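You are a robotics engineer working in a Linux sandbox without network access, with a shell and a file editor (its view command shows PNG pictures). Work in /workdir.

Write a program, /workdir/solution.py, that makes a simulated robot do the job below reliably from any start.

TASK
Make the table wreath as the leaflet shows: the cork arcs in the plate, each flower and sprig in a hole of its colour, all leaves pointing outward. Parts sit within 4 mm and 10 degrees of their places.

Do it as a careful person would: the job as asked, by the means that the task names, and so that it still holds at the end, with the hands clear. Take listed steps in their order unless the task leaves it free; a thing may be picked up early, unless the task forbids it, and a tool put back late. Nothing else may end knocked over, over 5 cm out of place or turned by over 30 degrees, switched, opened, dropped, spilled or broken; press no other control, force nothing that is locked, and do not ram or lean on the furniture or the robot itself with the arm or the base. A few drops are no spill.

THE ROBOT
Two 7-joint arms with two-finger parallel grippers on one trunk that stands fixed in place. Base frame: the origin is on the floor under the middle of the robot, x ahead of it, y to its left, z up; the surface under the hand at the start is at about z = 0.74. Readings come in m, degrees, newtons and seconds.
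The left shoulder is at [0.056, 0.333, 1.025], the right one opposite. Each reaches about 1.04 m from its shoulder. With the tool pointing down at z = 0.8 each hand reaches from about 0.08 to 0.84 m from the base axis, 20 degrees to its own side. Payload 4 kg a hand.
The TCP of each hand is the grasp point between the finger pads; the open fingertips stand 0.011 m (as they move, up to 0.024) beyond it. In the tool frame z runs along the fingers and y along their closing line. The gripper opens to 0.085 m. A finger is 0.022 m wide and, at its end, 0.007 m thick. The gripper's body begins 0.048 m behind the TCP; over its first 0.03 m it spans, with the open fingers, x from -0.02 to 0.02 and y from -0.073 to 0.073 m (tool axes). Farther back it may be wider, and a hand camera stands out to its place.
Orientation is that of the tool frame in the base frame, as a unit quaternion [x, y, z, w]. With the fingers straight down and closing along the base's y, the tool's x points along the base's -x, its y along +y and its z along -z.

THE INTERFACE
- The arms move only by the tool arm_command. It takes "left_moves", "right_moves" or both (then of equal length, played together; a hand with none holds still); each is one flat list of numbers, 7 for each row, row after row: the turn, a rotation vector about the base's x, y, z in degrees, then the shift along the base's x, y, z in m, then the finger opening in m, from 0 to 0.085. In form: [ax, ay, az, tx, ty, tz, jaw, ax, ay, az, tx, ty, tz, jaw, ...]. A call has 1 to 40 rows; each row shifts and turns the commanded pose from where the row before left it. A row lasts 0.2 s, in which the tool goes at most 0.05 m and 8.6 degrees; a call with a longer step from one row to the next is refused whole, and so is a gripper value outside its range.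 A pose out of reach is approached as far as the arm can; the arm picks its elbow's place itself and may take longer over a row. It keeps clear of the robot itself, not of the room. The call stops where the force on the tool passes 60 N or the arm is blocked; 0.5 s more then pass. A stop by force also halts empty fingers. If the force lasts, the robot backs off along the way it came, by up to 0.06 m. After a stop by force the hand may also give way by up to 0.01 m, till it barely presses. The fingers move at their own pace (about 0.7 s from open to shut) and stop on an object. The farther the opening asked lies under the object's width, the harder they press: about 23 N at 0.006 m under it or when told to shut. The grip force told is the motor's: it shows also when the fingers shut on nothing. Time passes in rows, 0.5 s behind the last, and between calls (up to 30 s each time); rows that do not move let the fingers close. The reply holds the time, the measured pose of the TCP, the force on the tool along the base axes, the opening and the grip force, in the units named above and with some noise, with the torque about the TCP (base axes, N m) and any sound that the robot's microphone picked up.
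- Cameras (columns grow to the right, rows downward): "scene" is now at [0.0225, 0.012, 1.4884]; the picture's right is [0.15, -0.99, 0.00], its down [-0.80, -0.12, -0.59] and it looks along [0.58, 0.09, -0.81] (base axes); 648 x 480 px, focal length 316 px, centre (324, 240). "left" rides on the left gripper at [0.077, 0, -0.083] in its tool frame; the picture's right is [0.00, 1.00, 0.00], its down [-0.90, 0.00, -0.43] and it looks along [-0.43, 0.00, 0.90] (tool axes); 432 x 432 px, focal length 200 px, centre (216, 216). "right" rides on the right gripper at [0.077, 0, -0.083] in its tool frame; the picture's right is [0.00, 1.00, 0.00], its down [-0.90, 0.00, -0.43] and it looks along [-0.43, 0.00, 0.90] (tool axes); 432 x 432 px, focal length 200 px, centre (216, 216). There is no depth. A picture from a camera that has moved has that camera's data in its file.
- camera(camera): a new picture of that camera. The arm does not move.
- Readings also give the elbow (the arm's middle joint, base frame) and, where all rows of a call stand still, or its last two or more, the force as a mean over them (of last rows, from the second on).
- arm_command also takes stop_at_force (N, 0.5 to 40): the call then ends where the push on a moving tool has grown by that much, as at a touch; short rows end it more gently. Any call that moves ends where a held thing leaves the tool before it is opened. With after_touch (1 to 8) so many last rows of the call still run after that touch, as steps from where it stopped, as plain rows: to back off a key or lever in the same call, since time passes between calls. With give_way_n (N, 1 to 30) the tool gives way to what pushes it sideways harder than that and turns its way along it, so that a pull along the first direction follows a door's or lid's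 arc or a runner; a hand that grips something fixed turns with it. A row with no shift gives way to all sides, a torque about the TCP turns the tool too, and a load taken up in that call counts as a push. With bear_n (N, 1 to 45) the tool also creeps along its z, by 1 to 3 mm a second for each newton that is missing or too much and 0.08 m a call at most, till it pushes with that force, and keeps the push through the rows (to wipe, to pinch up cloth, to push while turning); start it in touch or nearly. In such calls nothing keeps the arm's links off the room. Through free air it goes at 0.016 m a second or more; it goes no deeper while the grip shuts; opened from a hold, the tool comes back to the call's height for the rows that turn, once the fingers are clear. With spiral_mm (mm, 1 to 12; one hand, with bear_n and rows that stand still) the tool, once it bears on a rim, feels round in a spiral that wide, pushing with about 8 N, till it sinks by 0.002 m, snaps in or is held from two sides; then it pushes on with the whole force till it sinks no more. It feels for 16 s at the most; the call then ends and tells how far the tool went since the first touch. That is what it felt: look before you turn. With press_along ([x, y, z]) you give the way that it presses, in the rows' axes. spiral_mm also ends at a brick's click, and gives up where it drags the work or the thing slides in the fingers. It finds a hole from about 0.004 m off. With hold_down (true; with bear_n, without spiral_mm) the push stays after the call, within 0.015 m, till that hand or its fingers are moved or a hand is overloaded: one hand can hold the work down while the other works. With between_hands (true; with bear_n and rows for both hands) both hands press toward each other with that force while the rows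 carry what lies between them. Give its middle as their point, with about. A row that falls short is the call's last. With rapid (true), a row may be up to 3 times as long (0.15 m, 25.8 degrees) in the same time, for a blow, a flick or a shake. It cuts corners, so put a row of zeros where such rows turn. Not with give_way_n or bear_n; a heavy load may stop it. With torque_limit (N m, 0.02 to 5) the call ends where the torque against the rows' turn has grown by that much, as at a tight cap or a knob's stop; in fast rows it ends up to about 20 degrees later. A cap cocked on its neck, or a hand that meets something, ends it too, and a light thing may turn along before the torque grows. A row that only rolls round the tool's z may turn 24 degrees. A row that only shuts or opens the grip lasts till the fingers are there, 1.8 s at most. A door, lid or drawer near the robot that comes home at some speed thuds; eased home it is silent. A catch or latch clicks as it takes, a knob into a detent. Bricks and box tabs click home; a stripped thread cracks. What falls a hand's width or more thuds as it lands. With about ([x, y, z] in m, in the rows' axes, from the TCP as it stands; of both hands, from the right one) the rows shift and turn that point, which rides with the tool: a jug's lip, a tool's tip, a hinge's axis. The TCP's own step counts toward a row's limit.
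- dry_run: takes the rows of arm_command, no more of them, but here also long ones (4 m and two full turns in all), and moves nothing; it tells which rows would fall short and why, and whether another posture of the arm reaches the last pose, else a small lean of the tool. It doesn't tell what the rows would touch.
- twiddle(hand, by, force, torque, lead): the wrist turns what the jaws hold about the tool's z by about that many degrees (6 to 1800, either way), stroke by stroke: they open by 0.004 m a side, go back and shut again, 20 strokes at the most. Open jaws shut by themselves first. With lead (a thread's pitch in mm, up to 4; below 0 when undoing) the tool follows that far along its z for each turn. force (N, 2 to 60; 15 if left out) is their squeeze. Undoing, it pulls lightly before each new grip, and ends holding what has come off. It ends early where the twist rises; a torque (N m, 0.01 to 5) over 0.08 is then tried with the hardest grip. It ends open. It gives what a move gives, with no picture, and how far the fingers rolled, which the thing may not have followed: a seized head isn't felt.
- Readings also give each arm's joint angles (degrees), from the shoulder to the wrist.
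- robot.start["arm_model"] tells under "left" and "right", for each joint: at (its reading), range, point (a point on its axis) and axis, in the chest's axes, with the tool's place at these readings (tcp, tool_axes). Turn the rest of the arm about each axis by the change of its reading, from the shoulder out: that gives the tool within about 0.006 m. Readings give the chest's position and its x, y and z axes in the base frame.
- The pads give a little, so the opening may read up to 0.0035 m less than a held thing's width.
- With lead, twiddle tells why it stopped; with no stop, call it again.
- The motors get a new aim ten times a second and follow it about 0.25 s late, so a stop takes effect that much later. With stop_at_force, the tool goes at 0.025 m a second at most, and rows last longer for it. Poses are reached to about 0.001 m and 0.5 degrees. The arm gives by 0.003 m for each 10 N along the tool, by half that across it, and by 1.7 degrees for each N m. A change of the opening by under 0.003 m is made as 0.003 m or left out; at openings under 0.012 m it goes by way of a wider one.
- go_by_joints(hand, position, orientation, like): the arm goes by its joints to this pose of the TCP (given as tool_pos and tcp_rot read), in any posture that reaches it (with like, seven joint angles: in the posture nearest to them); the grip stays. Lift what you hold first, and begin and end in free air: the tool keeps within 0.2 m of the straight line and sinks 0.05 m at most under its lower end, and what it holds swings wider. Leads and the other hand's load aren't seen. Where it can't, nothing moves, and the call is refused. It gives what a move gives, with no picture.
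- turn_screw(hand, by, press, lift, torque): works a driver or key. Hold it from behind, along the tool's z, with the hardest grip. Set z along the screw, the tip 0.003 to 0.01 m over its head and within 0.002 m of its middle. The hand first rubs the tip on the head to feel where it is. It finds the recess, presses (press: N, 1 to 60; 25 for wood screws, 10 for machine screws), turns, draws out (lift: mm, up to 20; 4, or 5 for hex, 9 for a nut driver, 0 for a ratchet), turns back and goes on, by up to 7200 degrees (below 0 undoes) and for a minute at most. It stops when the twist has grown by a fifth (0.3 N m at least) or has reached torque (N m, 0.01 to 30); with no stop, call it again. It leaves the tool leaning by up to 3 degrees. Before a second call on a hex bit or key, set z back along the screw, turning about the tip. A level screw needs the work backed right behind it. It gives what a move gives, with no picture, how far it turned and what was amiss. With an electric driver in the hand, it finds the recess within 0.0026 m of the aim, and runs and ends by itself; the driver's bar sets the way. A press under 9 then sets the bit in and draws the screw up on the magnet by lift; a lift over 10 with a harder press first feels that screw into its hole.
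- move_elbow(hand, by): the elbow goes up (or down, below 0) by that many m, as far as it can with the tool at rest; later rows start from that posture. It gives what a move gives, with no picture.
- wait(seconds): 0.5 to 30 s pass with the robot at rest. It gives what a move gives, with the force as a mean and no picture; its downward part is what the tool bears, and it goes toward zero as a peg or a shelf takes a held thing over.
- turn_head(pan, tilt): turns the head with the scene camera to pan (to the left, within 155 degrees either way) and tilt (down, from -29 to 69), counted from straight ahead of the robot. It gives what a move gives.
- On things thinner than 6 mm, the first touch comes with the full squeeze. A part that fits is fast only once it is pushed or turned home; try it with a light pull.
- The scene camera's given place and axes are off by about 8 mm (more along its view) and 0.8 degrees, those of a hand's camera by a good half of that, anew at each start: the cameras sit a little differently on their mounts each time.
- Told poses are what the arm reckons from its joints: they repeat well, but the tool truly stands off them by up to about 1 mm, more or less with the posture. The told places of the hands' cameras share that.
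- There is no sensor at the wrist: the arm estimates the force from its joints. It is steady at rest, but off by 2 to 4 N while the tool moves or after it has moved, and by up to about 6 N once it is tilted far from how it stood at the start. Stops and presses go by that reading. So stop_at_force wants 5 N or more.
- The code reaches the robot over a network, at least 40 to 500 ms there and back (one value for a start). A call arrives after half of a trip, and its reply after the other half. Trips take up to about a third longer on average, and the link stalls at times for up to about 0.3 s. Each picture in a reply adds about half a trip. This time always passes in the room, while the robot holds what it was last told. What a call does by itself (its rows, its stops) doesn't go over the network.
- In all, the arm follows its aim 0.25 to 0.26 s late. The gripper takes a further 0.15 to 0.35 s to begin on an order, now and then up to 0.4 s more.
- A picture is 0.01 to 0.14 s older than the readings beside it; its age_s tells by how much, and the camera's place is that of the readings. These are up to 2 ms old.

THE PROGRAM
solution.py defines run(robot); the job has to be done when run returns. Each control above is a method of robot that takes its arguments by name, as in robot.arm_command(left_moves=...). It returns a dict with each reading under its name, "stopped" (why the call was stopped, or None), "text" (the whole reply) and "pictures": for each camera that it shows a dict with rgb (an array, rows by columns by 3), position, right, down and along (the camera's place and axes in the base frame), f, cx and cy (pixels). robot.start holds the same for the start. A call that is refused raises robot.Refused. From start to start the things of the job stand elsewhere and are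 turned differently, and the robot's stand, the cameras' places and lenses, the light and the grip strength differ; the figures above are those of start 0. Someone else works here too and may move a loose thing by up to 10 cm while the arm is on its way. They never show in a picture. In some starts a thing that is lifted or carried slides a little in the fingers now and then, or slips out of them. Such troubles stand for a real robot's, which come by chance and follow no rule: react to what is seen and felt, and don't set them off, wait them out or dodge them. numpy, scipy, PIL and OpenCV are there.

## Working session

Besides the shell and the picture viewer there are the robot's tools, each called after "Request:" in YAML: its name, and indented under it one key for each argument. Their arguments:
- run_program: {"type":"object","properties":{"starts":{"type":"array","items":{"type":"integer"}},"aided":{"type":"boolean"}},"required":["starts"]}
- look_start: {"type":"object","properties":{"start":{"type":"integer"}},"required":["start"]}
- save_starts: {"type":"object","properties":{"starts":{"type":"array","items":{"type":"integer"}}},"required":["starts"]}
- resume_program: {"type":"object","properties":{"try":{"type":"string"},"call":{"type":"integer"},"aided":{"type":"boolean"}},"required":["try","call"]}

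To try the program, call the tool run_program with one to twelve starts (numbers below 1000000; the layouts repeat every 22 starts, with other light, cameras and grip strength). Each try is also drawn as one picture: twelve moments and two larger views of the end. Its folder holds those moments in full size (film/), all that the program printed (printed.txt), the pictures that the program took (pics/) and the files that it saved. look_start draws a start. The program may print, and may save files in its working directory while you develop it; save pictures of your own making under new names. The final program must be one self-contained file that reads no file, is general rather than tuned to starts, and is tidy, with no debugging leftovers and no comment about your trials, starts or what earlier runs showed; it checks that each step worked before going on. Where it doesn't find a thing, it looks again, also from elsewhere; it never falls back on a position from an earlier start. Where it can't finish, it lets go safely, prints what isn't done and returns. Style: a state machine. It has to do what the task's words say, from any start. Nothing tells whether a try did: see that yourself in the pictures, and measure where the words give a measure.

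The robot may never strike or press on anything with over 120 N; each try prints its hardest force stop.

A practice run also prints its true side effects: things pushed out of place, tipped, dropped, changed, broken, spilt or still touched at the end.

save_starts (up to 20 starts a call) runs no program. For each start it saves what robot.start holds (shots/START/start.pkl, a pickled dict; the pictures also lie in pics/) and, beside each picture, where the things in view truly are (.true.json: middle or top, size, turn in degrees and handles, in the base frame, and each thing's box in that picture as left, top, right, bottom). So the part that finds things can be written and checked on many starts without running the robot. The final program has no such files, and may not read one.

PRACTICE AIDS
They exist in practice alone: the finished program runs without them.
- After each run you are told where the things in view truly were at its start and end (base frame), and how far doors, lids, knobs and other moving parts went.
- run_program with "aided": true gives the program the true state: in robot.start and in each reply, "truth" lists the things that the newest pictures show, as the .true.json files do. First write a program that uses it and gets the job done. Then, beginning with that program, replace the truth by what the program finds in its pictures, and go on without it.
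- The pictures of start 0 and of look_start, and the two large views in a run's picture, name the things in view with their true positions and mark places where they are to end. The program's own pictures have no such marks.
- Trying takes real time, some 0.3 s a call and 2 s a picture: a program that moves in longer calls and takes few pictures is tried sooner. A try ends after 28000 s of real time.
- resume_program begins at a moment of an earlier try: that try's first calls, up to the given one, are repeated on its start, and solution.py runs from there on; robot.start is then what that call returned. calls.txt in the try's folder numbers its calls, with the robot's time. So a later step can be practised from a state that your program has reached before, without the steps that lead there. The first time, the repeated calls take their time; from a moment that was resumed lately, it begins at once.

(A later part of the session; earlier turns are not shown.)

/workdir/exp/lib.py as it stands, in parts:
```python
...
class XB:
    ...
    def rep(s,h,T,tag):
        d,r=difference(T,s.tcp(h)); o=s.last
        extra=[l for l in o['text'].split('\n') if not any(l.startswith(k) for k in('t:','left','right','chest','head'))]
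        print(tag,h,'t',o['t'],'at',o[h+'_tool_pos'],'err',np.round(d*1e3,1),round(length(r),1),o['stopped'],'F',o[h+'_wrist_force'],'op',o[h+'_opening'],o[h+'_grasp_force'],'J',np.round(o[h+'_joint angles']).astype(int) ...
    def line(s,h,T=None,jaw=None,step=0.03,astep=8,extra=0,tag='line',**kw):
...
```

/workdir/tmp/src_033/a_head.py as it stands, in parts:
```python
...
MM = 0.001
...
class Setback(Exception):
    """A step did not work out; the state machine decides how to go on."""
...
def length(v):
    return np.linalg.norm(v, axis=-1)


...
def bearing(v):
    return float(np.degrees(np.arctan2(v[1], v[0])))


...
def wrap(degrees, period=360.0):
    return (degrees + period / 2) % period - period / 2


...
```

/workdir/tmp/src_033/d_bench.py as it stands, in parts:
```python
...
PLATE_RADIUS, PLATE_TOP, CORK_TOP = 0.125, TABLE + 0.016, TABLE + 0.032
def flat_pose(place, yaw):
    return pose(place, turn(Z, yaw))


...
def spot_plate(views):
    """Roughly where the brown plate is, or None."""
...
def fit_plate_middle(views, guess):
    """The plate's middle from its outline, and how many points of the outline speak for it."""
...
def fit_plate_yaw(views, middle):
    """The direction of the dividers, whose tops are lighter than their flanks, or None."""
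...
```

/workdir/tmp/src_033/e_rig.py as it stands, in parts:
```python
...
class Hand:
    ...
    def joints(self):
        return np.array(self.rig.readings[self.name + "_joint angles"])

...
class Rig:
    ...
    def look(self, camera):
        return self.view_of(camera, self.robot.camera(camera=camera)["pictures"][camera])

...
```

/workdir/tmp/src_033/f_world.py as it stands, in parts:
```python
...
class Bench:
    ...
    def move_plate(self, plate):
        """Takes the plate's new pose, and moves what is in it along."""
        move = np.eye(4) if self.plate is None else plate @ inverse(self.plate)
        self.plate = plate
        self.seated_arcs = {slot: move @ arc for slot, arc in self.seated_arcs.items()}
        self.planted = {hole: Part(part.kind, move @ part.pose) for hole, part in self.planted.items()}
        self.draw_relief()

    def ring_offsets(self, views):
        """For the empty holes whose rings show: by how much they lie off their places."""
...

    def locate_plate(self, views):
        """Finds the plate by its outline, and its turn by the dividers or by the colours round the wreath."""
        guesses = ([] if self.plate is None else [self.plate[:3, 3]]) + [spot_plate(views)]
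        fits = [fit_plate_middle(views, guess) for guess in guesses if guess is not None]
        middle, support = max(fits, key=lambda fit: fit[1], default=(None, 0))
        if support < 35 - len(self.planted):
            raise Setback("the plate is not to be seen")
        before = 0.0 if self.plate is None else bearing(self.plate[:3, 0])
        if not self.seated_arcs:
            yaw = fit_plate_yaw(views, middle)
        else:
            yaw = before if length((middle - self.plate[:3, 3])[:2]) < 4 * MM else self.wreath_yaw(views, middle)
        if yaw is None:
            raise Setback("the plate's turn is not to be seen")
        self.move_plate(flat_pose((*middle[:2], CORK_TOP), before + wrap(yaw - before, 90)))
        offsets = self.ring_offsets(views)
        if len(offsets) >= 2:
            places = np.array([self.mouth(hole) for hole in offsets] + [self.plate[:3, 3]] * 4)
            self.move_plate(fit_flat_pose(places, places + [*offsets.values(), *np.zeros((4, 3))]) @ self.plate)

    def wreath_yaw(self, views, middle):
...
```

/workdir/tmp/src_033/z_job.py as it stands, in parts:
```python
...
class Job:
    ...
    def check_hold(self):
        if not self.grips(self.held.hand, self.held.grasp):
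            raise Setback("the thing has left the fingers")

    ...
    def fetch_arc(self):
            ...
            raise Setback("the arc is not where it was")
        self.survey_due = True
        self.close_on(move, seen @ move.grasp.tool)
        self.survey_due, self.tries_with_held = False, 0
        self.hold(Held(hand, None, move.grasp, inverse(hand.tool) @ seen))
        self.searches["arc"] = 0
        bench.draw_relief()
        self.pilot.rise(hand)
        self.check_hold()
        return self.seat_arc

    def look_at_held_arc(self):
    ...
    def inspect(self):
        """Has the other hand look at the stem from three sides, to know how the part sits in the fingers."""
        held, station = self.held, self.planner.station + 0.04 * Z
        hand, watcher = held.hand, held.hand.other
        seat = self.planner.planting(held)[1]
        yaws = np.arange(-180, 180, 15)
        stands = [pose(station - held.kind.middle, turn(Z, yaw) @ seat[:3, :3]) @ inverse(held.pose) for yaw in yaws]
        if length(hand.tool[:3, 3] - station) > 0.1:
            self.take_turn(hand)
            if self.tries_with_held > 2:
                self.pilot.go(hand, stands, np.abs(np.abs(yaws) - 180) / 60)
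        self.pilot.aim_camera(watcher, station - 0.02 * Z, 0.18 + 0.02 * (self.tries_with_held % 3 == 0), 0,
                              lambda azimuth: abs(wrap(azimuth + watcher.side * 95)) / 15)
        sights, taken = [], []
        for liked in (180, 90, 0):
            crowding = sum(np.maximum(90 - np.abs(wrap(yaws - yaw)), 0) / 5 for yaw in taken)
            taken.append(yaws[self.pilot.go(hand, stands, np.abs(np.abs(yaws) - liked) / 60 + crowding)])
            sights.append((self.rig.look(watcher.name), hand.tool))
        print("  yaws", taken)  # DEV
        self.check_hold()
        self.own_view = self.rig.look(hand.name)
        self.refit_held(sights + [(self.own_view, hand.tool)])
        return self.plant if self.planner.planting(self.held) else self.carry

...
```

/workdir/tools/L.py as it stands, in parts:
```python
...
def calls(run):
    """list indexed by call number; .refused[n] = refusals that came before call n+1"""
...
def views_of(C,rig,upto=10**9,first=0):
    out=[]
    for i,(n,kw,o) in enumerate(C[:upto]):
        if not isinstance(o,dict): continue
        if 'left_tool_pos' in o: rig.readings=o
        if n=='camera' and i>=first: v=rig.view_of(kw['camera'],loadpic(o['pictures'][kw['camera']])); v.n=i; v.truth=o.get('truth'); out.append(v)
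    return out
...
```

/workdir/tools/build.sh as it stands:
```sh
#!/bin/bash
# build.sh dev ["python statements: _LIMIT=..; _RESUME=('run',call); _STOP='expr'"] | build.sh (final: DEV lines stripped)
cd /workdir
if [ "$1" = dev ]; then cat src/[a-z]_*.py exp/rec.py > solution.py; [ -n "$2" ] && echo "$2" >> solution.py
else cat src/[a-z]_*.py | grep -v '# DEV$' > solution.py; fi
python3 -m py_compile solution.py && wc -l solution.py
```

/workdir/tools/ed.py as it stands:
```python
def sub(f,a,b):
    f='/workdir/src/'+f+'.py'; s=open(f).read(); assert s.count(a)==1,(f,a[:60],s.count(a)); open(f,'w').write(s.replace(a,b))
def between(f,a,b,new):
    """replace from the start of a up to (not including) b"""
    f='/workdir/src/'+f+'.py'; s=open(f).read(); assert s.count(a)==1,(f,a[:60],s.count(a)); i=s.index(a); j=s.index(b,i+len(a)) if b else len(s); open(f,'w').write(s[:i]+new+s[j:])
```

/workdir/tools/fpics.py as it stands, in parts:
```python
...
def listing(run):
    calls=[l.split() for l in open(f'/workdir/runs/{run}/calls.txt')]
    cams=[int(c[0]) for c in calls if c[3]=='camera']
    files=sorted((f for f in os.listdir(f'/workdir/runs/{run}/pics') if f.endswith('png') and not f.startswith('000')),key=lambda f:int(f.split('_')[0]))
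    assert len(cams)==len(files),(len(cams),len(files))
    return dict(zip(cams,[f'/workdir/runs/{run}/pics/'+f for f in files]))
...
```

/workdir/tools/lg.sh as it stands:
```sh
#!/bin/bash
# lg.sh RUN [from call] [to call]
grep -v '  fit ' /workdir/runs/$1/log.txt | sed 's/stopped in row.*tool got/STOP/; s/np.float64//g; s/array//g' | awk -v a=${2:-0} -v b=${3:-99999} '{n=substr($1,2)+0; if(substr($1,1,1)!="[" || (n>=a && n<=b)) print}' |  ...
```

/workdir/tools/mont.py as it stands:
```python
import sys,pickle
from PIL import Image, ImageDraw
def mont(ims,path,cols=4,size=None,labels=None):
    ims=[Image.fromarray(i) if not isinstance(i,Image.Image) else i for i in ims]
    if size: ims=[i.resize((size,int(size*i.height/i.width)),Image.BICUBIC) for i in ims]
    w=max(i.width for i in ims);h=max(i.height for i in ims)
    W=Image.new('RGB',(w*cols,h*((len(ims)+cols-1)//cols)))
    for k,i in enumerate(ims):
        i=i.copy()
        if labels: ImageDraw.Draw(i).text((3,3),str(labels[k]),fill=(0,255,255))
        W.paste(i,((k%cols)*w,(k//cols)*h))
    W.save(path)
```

View /workdir/tmp/b.png

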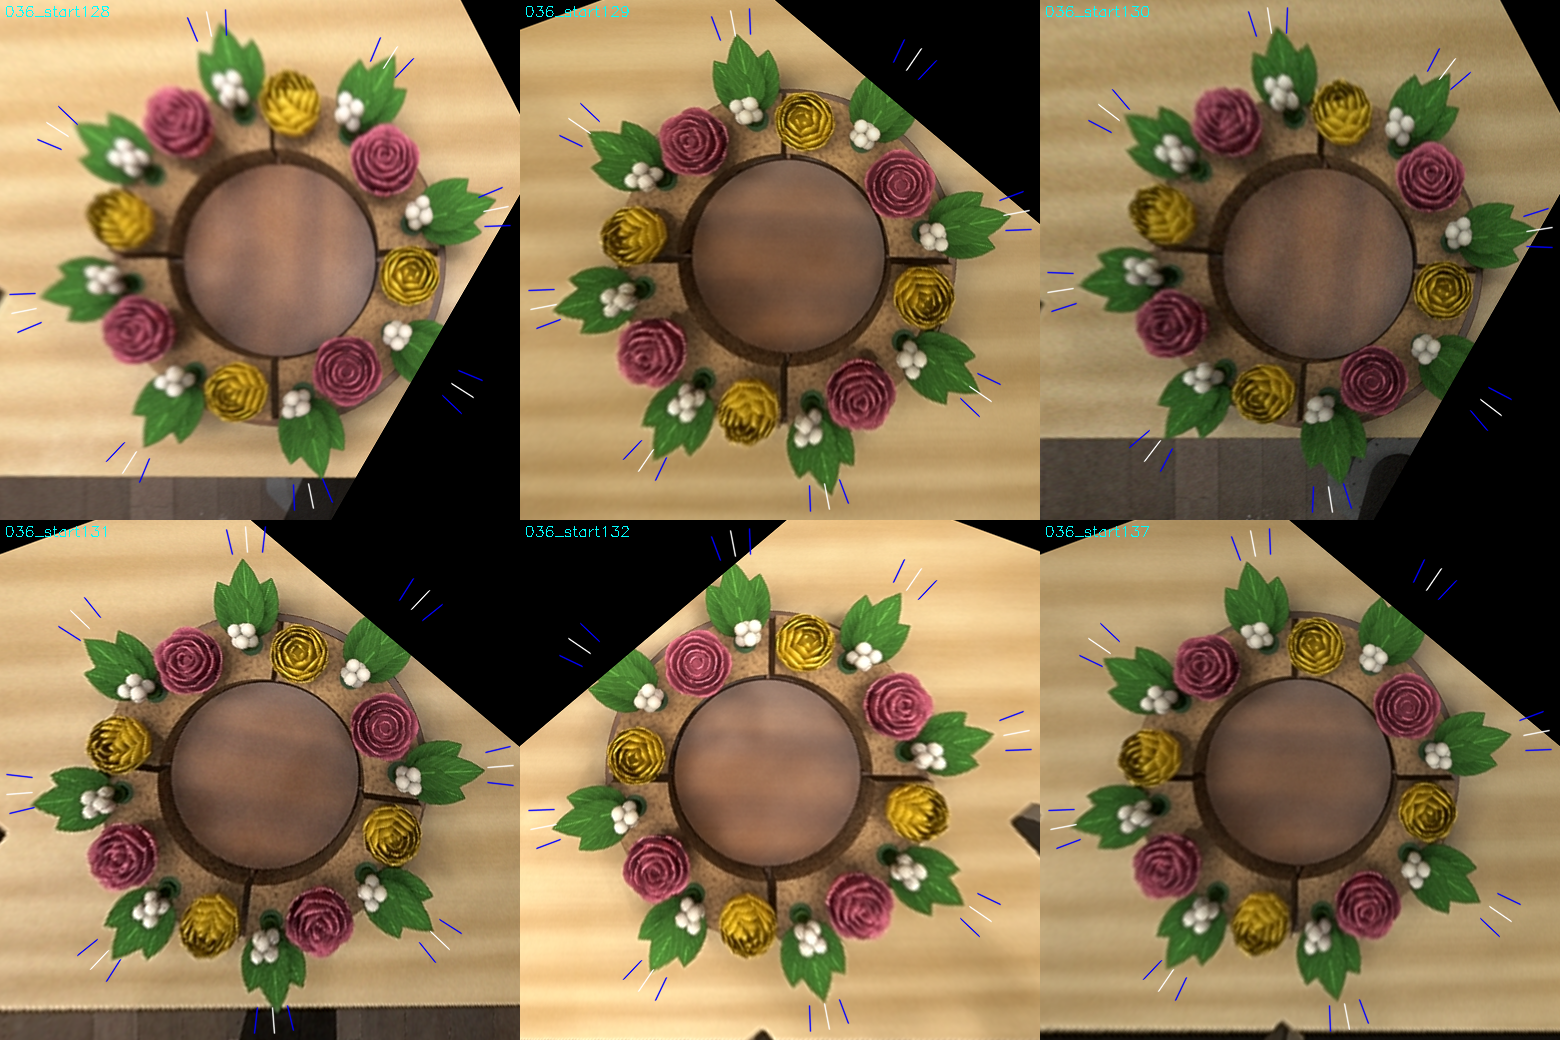

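```bash
cd /workdir && python3 - <<'E'
import sys; sys.path.insert(0,'tools')
from fpics import listing
for r in ('036_start130','036_start131','035_start124'):
    M=listing(r); ks=sorted(M); calls={int(l.split()[0]):l.split() for l in open(f'runs/{r}/calls.txt')}
    for i,n in enumerate(ks):
        if 'scene' in M[n] and i>1:
            print(r,n,ks[i-6:i+1]); print('   ',' | '.join(f'{m} {calls[m][1]} {calls[m][3][:5]}' for m in range(n-24,n+1)))
E
```

```text
036_start130 313 [291, 293, 296, 304, 307, 309, 313]
    289 752.8 go_by | 290 756.0 go_by | 291 756.4 camer | 292 761.9 go_by | 293 762.3 camer | 294 777.3 arm_c | 295 783.8 go_by | 296 784.2 camer | 297 785.9 arm_c | 298 788.2 arm_c | 299 789.3 arm_c | 300 791.2 arm_c | 301 793.1 arm_c | 302 798.5 go_by | 303 802.7 go_by | 304 803.1 camer | 305 810.7 go_by | 306 813.4 go_by | 307 813.8 camer | 308 819.0 go_by | 309 819.4 camer | 310 821.7 arm_c | 311 826.1 go_by | 312 829.3 go_by | 313 829.7 camer
036_start131 349 [319, 325, 329, 332, 336, 340, 349]
    325 756.1 camer | 326 758.0 arm_c | 327 759.5 arm_c | 328 761.7 arm_c | 329 761.9 camer | 330 767.5 go_by | 331 770.7 go_by | 332 770.9 camer | 333 774.3 go_by | 334 781.9 go_by | 335 786.7 go_by | 336 786.8 camer | 337 798.0 arm_c | 338 800.1 go_by | 339 802.4 go_by | 340 802.6 camer | 341 804.0 arm_c | 342 806.3 arm_c | 343 807.2 arm_c | 344 809.1 arm_c | 345 810.9 arm_c | 346 812.6 arm_c | 347 815.7 go_by | 348 818.8 go_by | 349 818.9 camer
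036_start131 863 [831, 834, 838, 849, 853, 856, 863]
    839 2020.9 arm_c | 840 2023.0 arm_c | 841 2023.8 arm_c | 842 2025.5 arm_c | 843 2027.0 arm_c | 844 2028.2 arm_c | 845 2030.1 arm_c | 846 2034.8 go_by | 847 2037.4 go_by | 848 2039.5 go_by | 849 2039.7 camer | 850 2042.4 go_by | 851 2044.4 go_by | 852 2050.2 go_by | 853 2050.4 camer | 854 2054.7 go_by | 855 2056.3 go_by | 856 2056.5 camer | 857 2057.9 arm_c | 858 2059.1 arm_c | 859 2060.4 arm_c | 860 2062.3 arm_c | 861 2065.7 go_by | 862 2069.9 go_by | 863 2070.0 camer
036_start131 943 [901, 914, 915, 930, 932, 934, 943]
    919 2205.5 arm_c | 920 2206.3 arm_c | 921 2207.2 arm_c | 922 2209.1 arm_c | 923 2210.8 arm_c | 924 2212.5 arm_c | 925 2214.3 arm_c | 926 2217.1 arm_c | 927 2223.7 go_by | 928 2226.6 go_by | 929 2230.1 go_by | 930 2230.3 camer | 931 2236.0 go_by | 932 2236.2 camer | 933 2241.8 go_by | 934 2241.9 camer | 935 2243.3 arm_c | 936 2244.6 arm_c | 937 2245.8 arm_c | 938 2247.1 arm_c | 939 2249.0 arm_c | 940 2252.3 go_by | 941 2255.4 go_by | 942 2258.3 go_by | 943 2258.5 camer
035_start124 464 [435, 441, 445, 449, 452, 456, 464]
    440 1238.0 arm_c | 441 1238.5 camer | 442 1240.6 arm_c | 443 1242.1 arm_c | 444 1244.5 arm_c | 445 1245.0 camer | 446 1248.4 go_by | 447 1251.3 go_by | 448 1255.9 go_by | 449 1256.3 camer | 450 1260.2 go_by | 451 1263.8 go_by | 452 1264.3 camer | 453 1272.9 arm_c | 454 1276.2 go_by | 455 1283.7 go_by | 456 1284.2 camer | 457 1286.1 arm_c | 458 1288.5 arm_c | 459 1289.6 arm_c | 460 1291.8 arm_c | 461 1293.9 arm_c | 462 1296.1 arm_c | 463 1299.5 go_by | 464 1299.9 camer
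```

```bash
cd /workdir && python3 tools/fpics.py 036_start130 400 296 304 307 309 && cp tmp/a.png tmp/c1.png && python3 tools/fpics.py 036_start131 400 838 849 853 856 915 930 932 934 && python3 -c "
import cv2,numpy as np
cv2.imwrite('tmp/a.png',np.vstack([cv2.imread('tmp/c1.png'),cv2.imread('tmp/a.png')]))"
```

```text
(no output)
```

View /workdir/tmp/a.png

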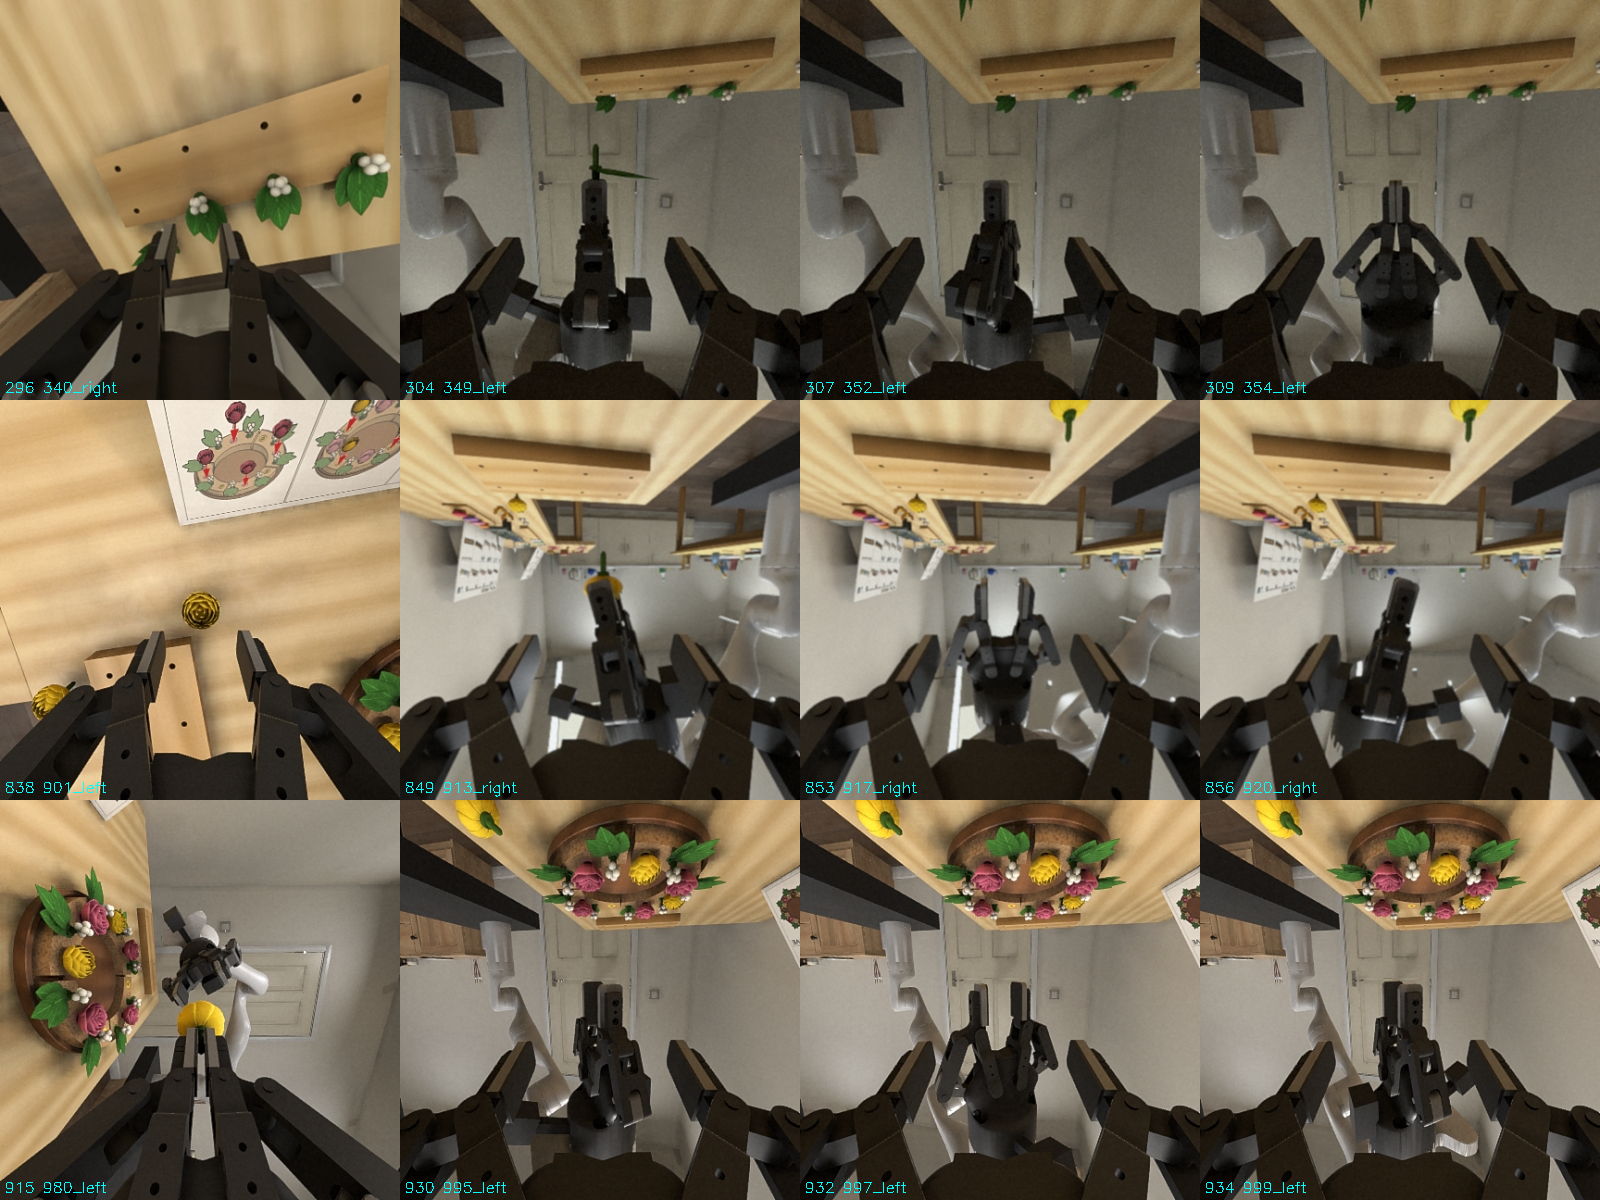

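```bash
cd /workdir && for f in $(grep -l "did not get round the arc" runs/0[23]*/log.txt); do r=$(basename $(dirname $f)); n=$(grep -m1 "did not get round the arc" $f | sed 's/^\[\([0-9]*\)\].*/\1/'); echo "== $r $n"; W=260 tools/lg.sh $r $((n-4)) $((n)) | grep -v 'shift\|File\|^  \| fit \|lead\|yaws\|aside' | tail -5; done; for r in 036_start132 036_start137; do sed -n 33,130p runs/$r/calls.txt | awk '{printf "%s %s %s | ", $1,$2,substr($4,1,3)} NR%14==0{print ""}'; echo; ls runs/$r/pics | grep scene.png; done
```

```text
== 020_start26 [98 t227 r248] fetch_arc: the fingers did not get round the arc
== 020_start27 [219 t490 r534] fetch_arc: the fingers did not get round the arc
== 027_start22 [73 t192 r201] fetch_arc: the fingers did not get round the arc
== 027_start27 [70 t173 r188] fetch_arc: the fingers did not get round the arc
== 028_start27 [133 t341 r351] fetch_arc: the fingers did not get round the arc
== 028_start29 [99 t252 r255] fetch_arc: the fingers did not get round the arc
== 028_start36 [70 t193 r211] fetch_arc: the fingers did not get round the arc
== 029_start44 [71 t208 r183] fetch_arc: the fingers did not get round the arc
== 029_start47 [100 t255 r212] fetch_arc: the fingers did not get round the arc
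33 60.3 cam | 34 95.3 go_ | 35 98.0 go_ | 36 98.0 cam | 37 103.3 go_ | 38 103.3 cam | 39 112.7 go_ | 40 112.7 cam | 41 114.8 arm | 42 118.4 go_ | 43 118.4 cam | 44 119.4 arm | 45 121.6 arm | 46 122.3 arm | 
47 124.4 arm | 48 126.2 arm | 49 128.7 go_ | 50 128.7 cam | 51 130.0 arm | 52 132.2 arm | 53 132.9 arm | 54 133.7 arm | 55 134.4 arm | 56 135.2 arm | 57 137.8 arm | 58 139.7 arm | 59 141.1 arm | 60 142.9 arm | 
61 142.9 cam | 62 147.0 go_ | 63 151.2 go_ | 64 151.3 cam | 65 156.7 go_ | 66 156.8 cam | 67 166.6 go_ | 68 166.6 cam | 69 168.9 arm | 70 178.2 go_ | 71 178.2 cam | 72 179.4 arm | 73 181.6 arm | 74 182.3 arm | 
75 184.4 arm | 76 186.2 arm | 77 188.6 go_ | 78 188.6 cam | 79 189.9 arm | 80 192.1 arm | 81 192.8 arm | 82 193.6 arm | 83 194.4 arm | 84 195.1 arm | 85 197.7 arm | 86 199.3 arm | 87 200.6 arm | 88 202.2 arm | 
89 202.2 cam | 90 206.3 go_ | 91 208.6 go_ | 92 211.5 go_ | 93 214.1 go_ | 94 214.1 cam | 95 219.4 go_ | 96 219.4 cam | 97 225.0 go_ | 98 225.1 cam | 99 227.3 arm | 100 240.1 go_ | 101 240.2 cam | 102 241.2 arm | 
103 243.5 arm | 104 244.9 arm | 105 247.4 go_ | 106 250.0 go_ | 107 250.1 cam | 108 251.9 arm | 109 258.7 go_ | 110 258.8 cam | 111 260.9 go_ | 112 260.9 cam | 113 263.5 go_ | 114 263.6 cam | 115 268.1 go_ | 116 268.1 cam | 
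117 270.4 go_ | 118 270.5 cam | 119 275.4 go_ | 120 275.4 cam | 121 278.8 go_ | 122 278.9 cam | 123 281.7 go_ | 124 285.1 go_ | 125 288.2 go_ | 126 288.3 cam | 127 290.6 go_ | 128 290.6 cam | 129 292.9 go_ | 130 292.9 cam | 

000_scene.png
004_scene.png
130_scene.png
33 62.3 cam | 34 97.4 go_ | 35 100.2 go_ | 36 100.3 cam | 37 105.7 go_ | 38 105.8 cam | 39 115.1 go_ | 40 115.2 cam | 41 117.4 arm | 42 121.3 go_ | 43 121.4 cam | 44 122.5 arm | 45 124.8 arm | 46 126.2 arm | 
47 128.5 go_ | 48 128.6 cam | 49 130.5 arm | 50 138.9 go_ | 51 139.0 cam | 52 141.2 go_ | 53 141.3 cam | 54 143.9 go_ | 55 144.0 cam | 56 149.3 go_ | 57 149.4 cam | 58 151.8 go_ | 59 151.8 cam | 60 155.9 go_ | 
61 156.0 cam | 62 159.4 go_ | 63 159.5 cam | 64 162.2 go_ | 65 167.0 go_ | 66 171.6 go_ | 67 171.7 cam | 68 173.9 go_ | 69 174.0 cam | 70 176.3 go_ | 71 176.4 cam | 72 180.1 go_ | 73 180.2 cam | 74 183.2 go_ | 
75 183.3 cam | 76 187.6 go_ | 77 187.6 cam | 78 192.1 go_ | 79 192.2 cam | 80 224.0 go_ | 81 227.1 go_ | 82 230.0 go_ | 83 230.1 cam | 84 235.4 go_ | 85 235.5 cam | 86 245.1 go_ | 87 245.2 cam | 88 247.2 arm | 
89 250.9 go_ | 90 251.0 cam | 91 252.1 arm | 92 254.3 arm | 93 255.1 arm | 94 255.9 arm | 95 257.7 arm | 96 259.5 arm | 97 262.0 go_ | 98 262.1 cam | 99 263.4 arm | 100 265.6 arm | 101 266.4 arm | 102 267.3 arm | 
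103 268.1 arm | 104 268.9 arm | 105 271.8 arm | 106 273.4 arm | 107 274.8 arm | 108 276.6 arm | 109 276.7 cam | 110 280.9 go_ | 111 281.0 cam | 112 286.2 go_ | 113 286.3 cam | 114 296.0 go_ | 115 296.1 cam | 116 298.6 arm | 
117 301.1 go_ | 118 301.2 cam | 119 302.3 arm | 120 304.5 arm | 121 305.3 arm | 122 307.6 arm | 123 309.4 arm | 124 311.5 go_ | 125 311.6 cam | 126 313.0 arm | 127 315.2 arm | 128 316.0 arm | 129 316.8 arm | 130 317.6 arm | 

000_scene.png
004_scene.png
062_scene.pngbash: [98 t227 r248] fetch_arc: the fingers did not get round the arc: arithmetic syntax error: operand expected (error token is "[98 t227 r248] fetch_arc: the fingers did not get round the arc")
bash: [219 t490 r534] fetch_arc: the fingers did not get round the arc: arithmetic syntax error: operand expected (error token is "[219 t490 r534] fetch_arc: the fingers did not get round the arc")
bash: [73 t192 r201] fetch_arc: the fingers did not get round the arc: arithmetic syntax error: operand expected (error token is "[73 t192 r201] fetch_arc: the fingers did not get round the arc")
bash: [70 t173 r188] fetch_arc: the fingers did not get round the arc: arithmetic syntax error: operand expected (error token is "[70 t173 r188] fetch_arc: the fingers did not get round the arc")
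bash: [133 t341 r351] fetch_arc: the fingers did not get round the arc: arithmetic syntax error: operand expected (error token is "[133 t341 r351] fetch_arc: the fingers did not get round the arc")
bash: [99 t252 r255] fetch_arc: the fingers did not get round the arc: arithmetic syntax error: operand expected (error token is "[99 t252 r255] fetch_arc: the fingers did not get round the arc")
bash: [70 t193 r211] fetch_arc: the fingers did not get round the arc: arithmetic syntax error: operand expected (error token is "[70 t193 r211] fetch_arc: the fingers did not get round the arc")
bash: [71 t208 r183] fetch_arc: the fingers did not get round the arc: arithmetic syntax error: operand expected (error token is "[71 t208 r183] fetch_arc: the fingers did not get round the arc")
bash: [100 t255 r212] fetch_arc: the fingers did not get round the arc: arithmetic syntax error: operand expected (error token is "[100 t255 r212] fetch_arc: the fingers did not get round the arc")
```

```bash
cd /workdir && python3 - <<'E'
import sys; sys.path.insert(0,'tools')
from L import *
for r,n in (('027_start22',73),('027_start27',70),('028_start29',99),('028_start36',70),('029_start44',71),('029_start47',100)):
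    C=calls(r); print('==',r)
    for m in range(n-1,n+1):
        nm,kw,o=C[m]
        h='left' if 'left_moves' in kw else 'right'
        mv=np.array(kw.get(h+'_moves',[0]*7)).reshape(-1,7)
        print(m,nm,h,len(mv),(mv.sum(0)[3:6]*1000).round(1),'pos',np.round(o[h+'_tool_pos'],4),'F',o[h+'_wrist_force'],'q',o[h+'_joint angles'],'stopped',o['stopped'])
    print('   ',C[n][2]['text'][:260].replace('\n',' / '))
E
```

```text
== 027_start22
72 arm_command right 8 [  0.   0. -35.] pos [ 0.5707 -0.0835  0.7826] F [1.4, -1.7, 2.9] q [10.0, 54.7, -30.0, 78.3, 29.8, 54.8, -52.1] stopped stopped in row 8 (right hand): the force on the tool changed by as much as was asked; the commanded pose now lies on the row's line, as far along as the tool got
73 arm_command right 4 [ 0.1 -0.1 58.8] pos [ 0.5698 -0.0844  0.8407] F [1.6, -1.9, -1.3] q [9.5, 50.0, -31.4, 76.0, 27.0, 61.4, -50.0] stopped None
    t: 192.5 / left_tool_pos: [0.3402, 0.5003, 0.9999] / left_tcp_rot: [1.0, 0.001, -0.001, 0.0] / left_wrist_force: [-1.0, 0.5, -0.4] / left_wrist_torque: [0.04, -0.04, -0.35] / left_opening: 0.0847 / left_grasp_force: 0.0 / left_joint angles: [-42.8, 6.5, -12.7, 108.9, 1.6, 6
== 027_start27
69 arm_command left 8 [  0.   0. -35.] pos [ 0.3223 -0.0853  0.7815] F [0.5, -0.2, 2.5] q [35.3, 49.3, -36.5, 96.7, 38.4, 46.1, 79.4] stopped stopped in row 8 (left hand): the force on the tool changed by as much as was asked; the commanded pose now lies on the row's line, as far along as the tool got
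70 arm_command left 4 [-0.2  0.6 61.4] pos [ 0.321  -0.0827  0.8409] F [-1.0, -0.5, 0.4] q [33.4, 44.3, -40.3, 93.7, 33.7, 54.8, 82.6] stopped None
    t: 173.2 / left_tool_pos: [0.321, -0.0827, 0.8409] / left_tcp_rot: [-0.102, 0.995, 0.0, 0.001] / left_wrist_force: [-1.0, -0.5, 0.4] / left_wrist_torque: [0.02, -0.09, 0.02] / left_opening: 0.0573 / left_grasp_force: 0.1 / left_joint angles: [33.4, 44.3, -40.3, 93.7, 33.7, 
== 028_start29
98 arm_command left 8 [  0.   0. -35.] pos [ 0.4017 -0.0833  0.7829] F [-0.6, 0.4, 1.1] q [33.3, 51.5, -30.0, 86.0, 30.3, 50.3, -71.6] stopped stopped in row 8 (left hand): the force on the tool changed by as much as was asked; the commanded pose now lies on the row's line, as far along as the tool got
99 arm_command left 4 [-0.1  0.2 58.9] pos [ 0.4017 -0.0824  0.8413] F [0.8, 0.4, -1.7] q [32.4, 46.5, -31.8, 83.7, 27.0, 57.2, -69.3] stopped None
    t: 251.6 / left_tool_pos: [0.4017, -0.0824, 0.8413] / left_tcp_rot: [1.0, -0.014, 0.002, 0.003] / left_wrist_force: [0.8, 0.4, -1.7] / left_wrist_torque: [-0.03, 0.16, -0.17] / left_opening: 0.0567 / left_grasp_force: 0.0 / left_joint angles: [32.4, 46.5, -31.8, 83.7, 27.0,
== 028_start36
69 arm_command right 8 [  0.   0. -35.] pos [ 0.4515 -0.2286  0.7839] F [-0.6, -1.2, 1.3] q [-6.1, 40.1, -29.4, 113.2, 33.0, 35.1, -46.7] stopped stopped in row 8 (right hand): the force on the tool changed by as much as was asked; the commanded pose now lies on the row's line, as far along as the tool got
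70 arm_command right 4 [ 0.2 -0.1 58.9] pos [ 0.4508 -0.2284  0.8425] F [2.0, 0.0, -2.0] q [-9.6, 33.6, -34.3, 110.8, 27.0, 43.5, -41.7] stopped None
    t: 192.9 / left_tool_pos: [0.3399, 0.4995, 0.9997] / left_tcp_rot: [1.0, -0.001, 0.001, 0.0] / left_wrist_force: [1.5, -1.7, 1.2] / left_wrist_torque: [0.16, 0.28, -0.2] / left_opening: 0.0851 / left_grasp_force: 0.1 / left_joint angles: [-42.0, 6.3, -11.7, 109.1, 1.4, 64.7
== 029_start44
70 arm_command right 8 [  0.   0. -35.] pos [ 0.5712 -0.0852  0.7831] F [0.4, 0.5, 1.3] q [9.5, 54.6, -30.4, 78.7, 30.3, 54.4, -52.2] stopped stopped in row 8 (right hand): the force on the tool changed by as much as was asked; the commanded pose now lies on the row's line, as far along as the tool got
71 arm_command right 4 [-0.1 -0.2 59.4] pos [ 0.571  -0.0856  0.8421] F [0.5, 1.3, -1.0] q [9.0, 49.9, -31.8, 76.0, 27.1, 61.4, -50.3] stopped None
    t: 208.5 / left_tool_pos: [0.3398, 0.5, 0.9997] / left_tcp_rot: [1.0, -0.001, 0.0, -0.002] / left_wrist_force: [0.8, -1.5, 0.8] / left_wrist_torque: [0.23, 0.01, -0.03] / left_opening: 0.0848 / left_grasp_force: 0.2 / left_joint angles: [-44.1, 6.4, -14.1, 109.1, 1.9, 64.6,
== 029_start47
99 arm_command right 8 [  0.   0. -35.] pos [ 0.3739 -0.2808  0.7832] F [-1.9, 0.3, 1.1] q [-16.3, 35.7, -34.6, 129.1, 46.0, 28.0, 124.5] stopped stopped in row 8 (right hand): the force on the tool changed by as much as was asked; the commanded pose now lies on the row's line, as far along as the tool got
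100 arm_command right 4 [-0.   0.3 59. ] pos [ 0.3742 -0.2802  0.8413] F [-0.8, -0.6, -0.2] q [-25.5, 29.1, -46.3, 125.7, 34.8, 38.6, 134.4] stopped None
    t: 255.0 / left_tool_pos: [0.3397, 0.5, 0.9999] / left_tcp_rot: [1.0, -0.003, -0.001, -0.002] / left_wrist_force: [0.9, 0.8, 1.3] / left_wrist_torque: [-0.15, 0.0, -0.06] / left_opening: 0.0853 / left_grasp_force: 0.0 / left_joint angles: [-42.7, 6.4, -12.7, 109.0, 1.8, 64.
```

```bash
cd /workdir && cp -r src tmp/src_036 && python3 - <<'E'
import sys; sys.path.insert(0,'tools')
from ed import *
sub('f_world','''    def locate_plate(self, views):
        """Finds the plate by its outline, and its turn by the dividers or by the colours round the wreath."""
        guesses = ([] if self.plate is None else [self.plate[:3, 3]]) + [spot_plate(views)]
        fits = [fit_plate_middle(views, guess) for guess in guesses if guess is not None]
        middle, support = max(fits, key=lambda fit: fit[1], default=(None, 0))
        if support < 35 - len(self.planted):
            raise Setback("the plate is not to be seen")
        before = 0.0 if self.plate is None else bearing(self.plate[:3, 0])
        if not self.seated_arcs:
            yaw = fit_plate_yaw(views, middle)
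        else:
            yaw = before if length((middle - self.plate[:3, 3])[:2]) < 4 * MM else self.wreath_yaw(views, middle)
        if yaw is None:
            raise Setback("the plate's turn is not to be seen")
        self.move_plate(flat_pose((*middle[:2], CORK_TOP), before + wrap(yaw - before, 90)))
        offsets = self.ring_offsets(views)
        if len(offsets) >= 2:
''','''    def plate_by_outline(self, views):
        """The plate's pose by its outline and by the dividers or the colours round the wreath, or None."""
        guesses = ([] if self.plate is None else [self.plate[:3, 3]]) + [spot_plate(views)]
        fits = [fit_plate_middle(views, guess) for guess in guesses if guess is not None]
        middle, support = max(fits, key=lambda fit: fit[1], default=(None, 0))
        if support < 35 - len(self.planted):
            return None
        before = 0.0 if self.plate is None else bearing(self.plate[:3, 0])
        if not self.seated_arcs:
            yaw = fit_plate_yaw(views, middle)
        else:
            yaw = before if length((middle - self.plate[:3, 3])[:2]) < 4 * MM else self.wreath_yaw(views, middle)
        return None if yaw is None else flat_pose((*middle[:2], CORK_TOP), before + wrap(yaw - before, 90))

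    def locate_plate(self, views):
        """Finds the plate; where its outline is hidden, the rings in it may still show that it has stayed."""
        plate = self.plate_by_outline(views)
        if plate is not None:
            self.move_plate(plate)
        offsets = self.ring_offsets(views)
        if plate is None: print("  by rings", (np.array([*offsets.values()]) / MM).round(1).tolist())  # DEV
        if plate is None and (len(offsets) < 4 or length([*offsets.values()]).max() > 3 * MM):
            raise Setback("the plate is not to be seen")
        if len(offsets) >= 2:
''')
sub('z_job','''            sights.append((self.rig.look(watcher.name), hand.tool))
        self.check_hold()
''','''            self.check_hold()
            sights.append((self.rig.look(watcher.name), hand.tool))
''')
E
grep -n "_held(\|def _held" exp/*.py | head -3; tools/build.sh dev "_LIMIT=215; _STOP='job.wreath_measured'"; python3 tools/lint.py | tail -7
```

```text
exp/state.py:58:def _held(s,sights):
2509 solution.py
UNDEFINED top end
UNDEFINED top depth
UNDEFINED top radius
UNDEFINED top z
UNDEFINED top kind
2429 linesTraceback (most recent call last):
  File "<stdin>", line 45, in <module>
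  File "/workdir/tools/ed.py", line 2, in sub
    f='/workdir/src/'+f+'.py'; s=open(f).read(); assert s.count(a)==1,(f,a[:60],s.count(a)); open(f,'w').write(s.replace(a,b))
                                                        ^^^^^^^^^^^^^
AssertionError: ('/workdir/src/z_job.py', '            sights.append((self.rig.look(watcher.name), hand', 0)
```

```bash
cd /workdir && sed -n 345,362p src/z_job.py
```

```text
        if not self.held.kind:
            return self.seat_arc
        return self.inspect if self.planner.planting(self.held) else self.hand_over

    def refit_held(self, sights):
        """Fits the held part anew to views, out of which the other parts are taken first."""
        held = self.held
        for view, _ in sights:
            for part in [*self.bench.loose_parts, *self.bench.planted.values()]:
                if part.kind.leafy or part.kind is held.kind:
                    view.blank(part.balls)
        _held(self, sights)  # DEV
        self.hold(held._replace(pose=fit_held_part(sights, held.kind, held.pose, held.grasp)))

    def hand_over(self):
        giver, kind = self.take_turn(self.held.hand), self.held.kind
        posture, spun, move = self.planner.handover(self.held)
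        self.hold(self.held._replace(pose=spun))
```

```bash
cd /workdir && python3 - <<'E'
import sys; sys.path.insert(0,'tools')
from ed import *
sub('z_job','''            sights.append((self.rig.look(watcher.name), hand.tool))
        print("  yaws", taken)  # DEV
        self.check_hold()
''','''            self.check_hold()
            sights.append((self.rig.look(watcher.name), hand.tool))
        print("  yaws", taken)  # DEV
''')
E
tools/build.sh dev "_LIMIT=215; _STOP='job.wreath_measured'"; diff -r tmp/src_036 src
```

```text
2509 solution.py
diff -r tmp/src_036/f_world.py src/f_world.py
81,82c81,82
<     def locate_plate(self, views):
<         """Finds the plate by its outline, and its turn by the dividers or by the colours round the wreath."""
---
>     def plate_by_outline(self, views):
>         """The plate's pose by its outline and by the dividers or the colours round the wreath, or None."""
87c87
<             raise Setback("the plate is not to be seen")
---
>             return None
93,95c93,99
<         if yaw is None:
<             raise Setback("the plate's turn is not to be seen")
<         self.move_plate(flat_pose((*middle[:2], CORK_TOP), before + wrap(yaw - before, 90)))
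---
>         return None if yaw is None else flat_pose((*middle[:2], CORK_TOP), before + wrap(yaw - before, 90))
> 
>     def locate_plate(self, views):
>         """Finds the plate; where its outline is hidden, the rings in it may still show that it has stayed."""
>         plate = self.plate_by_outline(views)
>         if plate is not None:
>             self.move_plate(plate)
96a101,103
>         if plate is None: print("  by rings", (np.array([*offsets.values()]) / MM).round(1).tolist())  # DEV
>         if plate is None and (len(offsets) < 4 or length([*offsets.values()]).max() > 3 * MM):
>             raise Setback("the plate is not to be seen")
diff -r tmp/src_036/z_job.py src/z_job.py
394a395
>             self.check_hold()
397d397
<         self.check_hold()
```

Request:
run_program:
  starts: [125,126]
  aided: true

```text
start 125: the program ran to its end; ended at 390 s after 161 calls; force stops 0; side effects: none; picture: runs/037_start125/film.png
truly, at the start (base frame, m): wreath plate middle [0.459, -0.018, 0.748], turned -89.0 degrees; cork arc middle [0.371, 0.169, 0.752], turned 1.0 degrees; cork arc middle [0.561, 0.188, 0.752], turned -159.0 degrees; cork arc middle [0.386, -0.23, 0.752], turned 4.0 degrees; cork arc middle [0.568, -0.205, 0.752], turned 175.0 degrees; paper rose middle [0.354, 0.443, 0.765], turned -102.0 degrees; paper buttercup middle [0.298, 0.256, 0.765], turned -44.0 degrees; paper buttercup middle [0.434, 0.455, 0.765], turned 155.0 degrees; paper rose middle [0.282, 0.342, 0.765], turned 120.0 degrees; paper buttercup middle [0.512, 0.423, 0.765], turned 135.0 degrees; paper rose middle [0.72, 0.363, 0.765], turned -17.0 degrees; paper rose middle [0.43, 0.391, 0.765], turned -70.0 degrees; paper buttercup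 middle [0.796, 0.244, 0.765], turned 32.0 degrees; leaf sprig middle [0.501, -0.505, 0.761], turned 13.0 degrees; leaf sprig middle [0.338, -0.443, 0.761], turned 165.0 degrees; leaf sprig middle [0.432, -0.326, 0.768], turned 90.0 degrees
truly, at the end (base frame, m): wreath plate middle [0.459, -0.018, 0.748], turned -89.0 degrees; cork arc middle [0.517, 0.043, 0.76], turned -44.0 degrees; cork arc middle [0.397, 0.041, 0.76], turned 46.0 degrees; cork arc middle [0.399, -0.08, 0.76], turned 136.0 degrees; cork arc middle [0.52, -0.077, 0.76], turned -134.0 degrees; paper rose middle [0.354, 0.443, 0.765], turned -102.0 degrees; paper buttercup middle [0.298, 0.256, 0.765], turned -44.0 degrees; paper buttercup middle [0.434, 0.455, 0.765], turned 155.0 degrees; paper rose middle [0.282, 0.342, 0.765], turned 120.0 degrees; paper buttercup middle [0.512, 0.423, 0.765], turned 135.0 degrees; paper rose middle [0.72, 0.363, 0.765], turned -17.0 degrees; paper rose middle [0.43, 0.391, 0.765], turned -70.0 degrees; paper buttercup middle [0.796, 0.244, 0.765], turned 32.0 degrees; leaf sprig middle [0.501, -0.505, 0.761], turned 13.0 degrees; leaf sprig middle [0.338, -0.443, 0.761], turned 165.0 degrees; leaf sprig middle [0.432, -0.326, 0.768], turned 90.0 degrees
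limit real 357

start 126: the program ran to its end; ended at 398 s after 163 calls; force stops 0; side effects: none; picture: runs/037_start126/film.png
truly, at the start (base frame, m): wreath plate middle [0.477, -0.077, 0.748], turned -81.0 degrees; cork arc middle [0.475, 0.12, 0.752], turned 0.0 degrees; cork arc middle [0.711, -0.073, 0.752], turned -62.0 degrees; cork arc middle [0.464, -0.279, 0.752], turned -179.0 degrees; cork arc middle [0.665, -0.276, 0.752], turned 177.0 degrees; paper rose middle [0.396, 0.252, 0.765], turned -114.0 degrees; paper buttercup middle [0.519, 0.187, 0.765], turned -109.0 degrees; paper buttercup middle [0.743, 0.105, 0.765], turned -135.0 degrees; paper rose middle [0.44, 0.371, 0.765], turned 80.0 degrees; paper buttercup middle [0.665, 0.396, 0.765], turned 51.0 degrees; paper rose middle [0.522, 0.384, 0.765], turned 85.0 degrees; paper rose middle [0.765, 0.393, 0.765], turned -13.0 degrees; paper buttercup middle [0.826, 0.241, 0.765], turned -69.0 degrees; leaf sprig middle [0.403, -0.366, 0.76], turned 129.0 degrees; leaf sprig middle [0.434, -0.515, 0.761], turned -122.0 degrees; leaf sprig middle [0.532, -0.376, 0.768], turned 90.0 degrees
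truly, at the end (base frame, m): wreath plate middle [0.477, -0.076, 0.748], turned -81.0 degrees; cork arc middle [0.527, -0.007, 0.76], turned -36.0 degrees; cork arc middle [0.407, -0.027, 0.76], turned 54.0 degrees; cork arc middle [0.546, -0.126, 0.76], turned -126.0 degrees; cork arc middle [0.427, -0.145, 0.76], turned 144.0 degrees; paper rose middle [0.396, 0.252, 0.765], turned -114.0 degrees; paper buttercup middle [0.519, 0.187, 0.765], turned -109.0 degrees; paper buttercup middle [0.743, 0.105, 0.765], turned -135.0 degrees; paper rose middle [0.44, 0.371, 0.765], turned 80.0 degrees; paper buttercup middle [0.665, 0.396, 0.765], turned 51.0 degrees; paper rose middle [0.522, 0.384, 0.765], turned 85.0 degrees; paper rose middle [0.765, 0.393, 0.765], turned -13.0 degrees; paper buttercup middle [0.826, 0.241, 0.765], turned -69.0 degrees; leaf sprig middle [0.403, -0.366, 0.76], turned 129.0 degrees; leaf sprig middle [0.434, -0.515, 0.761], turned -122.0 degrees; leaf sprig middle [0.532, -0.376, 0.768], turned 90.0 degrees
limit real 367
```

```bash
cd /workdir && grep -h "by rings\|arc over\|arc seated\|arc in hand" runs/037_start12[56]/log.txt | cut -c1-260
```

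```text
[48 t140 r129]   arc in hand [-1.9  0.5  1.2] [ 0.   0.1 -0.8]
[53 t149 r139]   arc over -1.4 None
[57 t154 r143]   arc seated [0.3 0.7 0.9 0.7]
[74 t194 r173]   arc in hand [-0.1 -0.4  0.7] [-0.1  0.3  0.1]
[78 t202 r183]   arc over -0.9 None
[82 t207 r187]   arc seated [ 1.  -0.8  0.6 -0.8]
[98 t247 r232]   arc in hand [0.5 0.6 0.8] [ 0.   0.1 -0. ]
[105 t257 r240]   arc over -0.7 None
[109 t262 r243]   arc seated [1.5 0.4 1.1 0.4]
[126 t304 r287]   arc in hand [ 0.7 -1.   0.5] [-0.   0.1 -0.3]
[133 t314 r295]   arc over -0.6 None
[137 t319 r299]   arc seated [ 1.2 -0.2  1.1 -0.2]
[48 t133 r139]   arc in hand [-0.5  1.1  0.5] [-0.  -0.1  0.2]
[55 t143 r149]   arc over -0.7 None
[59 t148 r153]   arc seated [1.  1.1 0.8 1.1]
[76 t193 r191]   arc in hand [0.7 0.  0.3] [-0.   0.1 -0.1]
[80 t200 r202]   arc over -0.3 None
[84 t206 r209]   arc seated [ 1.1 -0.2  1.1 -0.2]
[102 t249 r241]   arc in hand [0.6 1.2 0.6] [-0.   0.   0.2]
[109 t259 r255]   arc over -0.5 None
[113 t264 r261]   arc seated [-0.7 -0.1 -0.2 -0. ]
[130 t314 r303]   arc in hand [ 2.3 -0.5  0.7] [ 0.1 -0.2 -2. ]
[130 t314 r303]   by rings [[-0.5, 1.2, 0.0], [-0.1, 0.6, 0.0], [-0.5, 1.2, 0.0], [-0.4, 1.2, 0.0], [-0.0, 1.3, 0.0]]
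[134 t321 r312]   arc over -0.2 stopped in row 10 (right hand): the force on the tool changed by as much as was asked; the commanded pose now lies on the row's line, as far along as the tool got
[138 t327 r317]   arc seated [0.9 0.2 0.8 0.2]
```

```bash
cd /workdir && tools/build.sh && python3 tools/lint.py | tail -7; grep -n "DEV\|_show\|_state(\|truth\|open(" solution.py; cp solution.py tmp/final_038.py; rm -rf runs/02[0-6]_*/pics; df -h /workdir | tail -1
```

```text
2428 solution.py
UNDEFINED top end
UNDEFINED top depth
UNDEFINED top radius
UNDEFINED top z
UNDEFINED top kind
2429 lines
/dev/vda        252G   16G   66G  20% /
```

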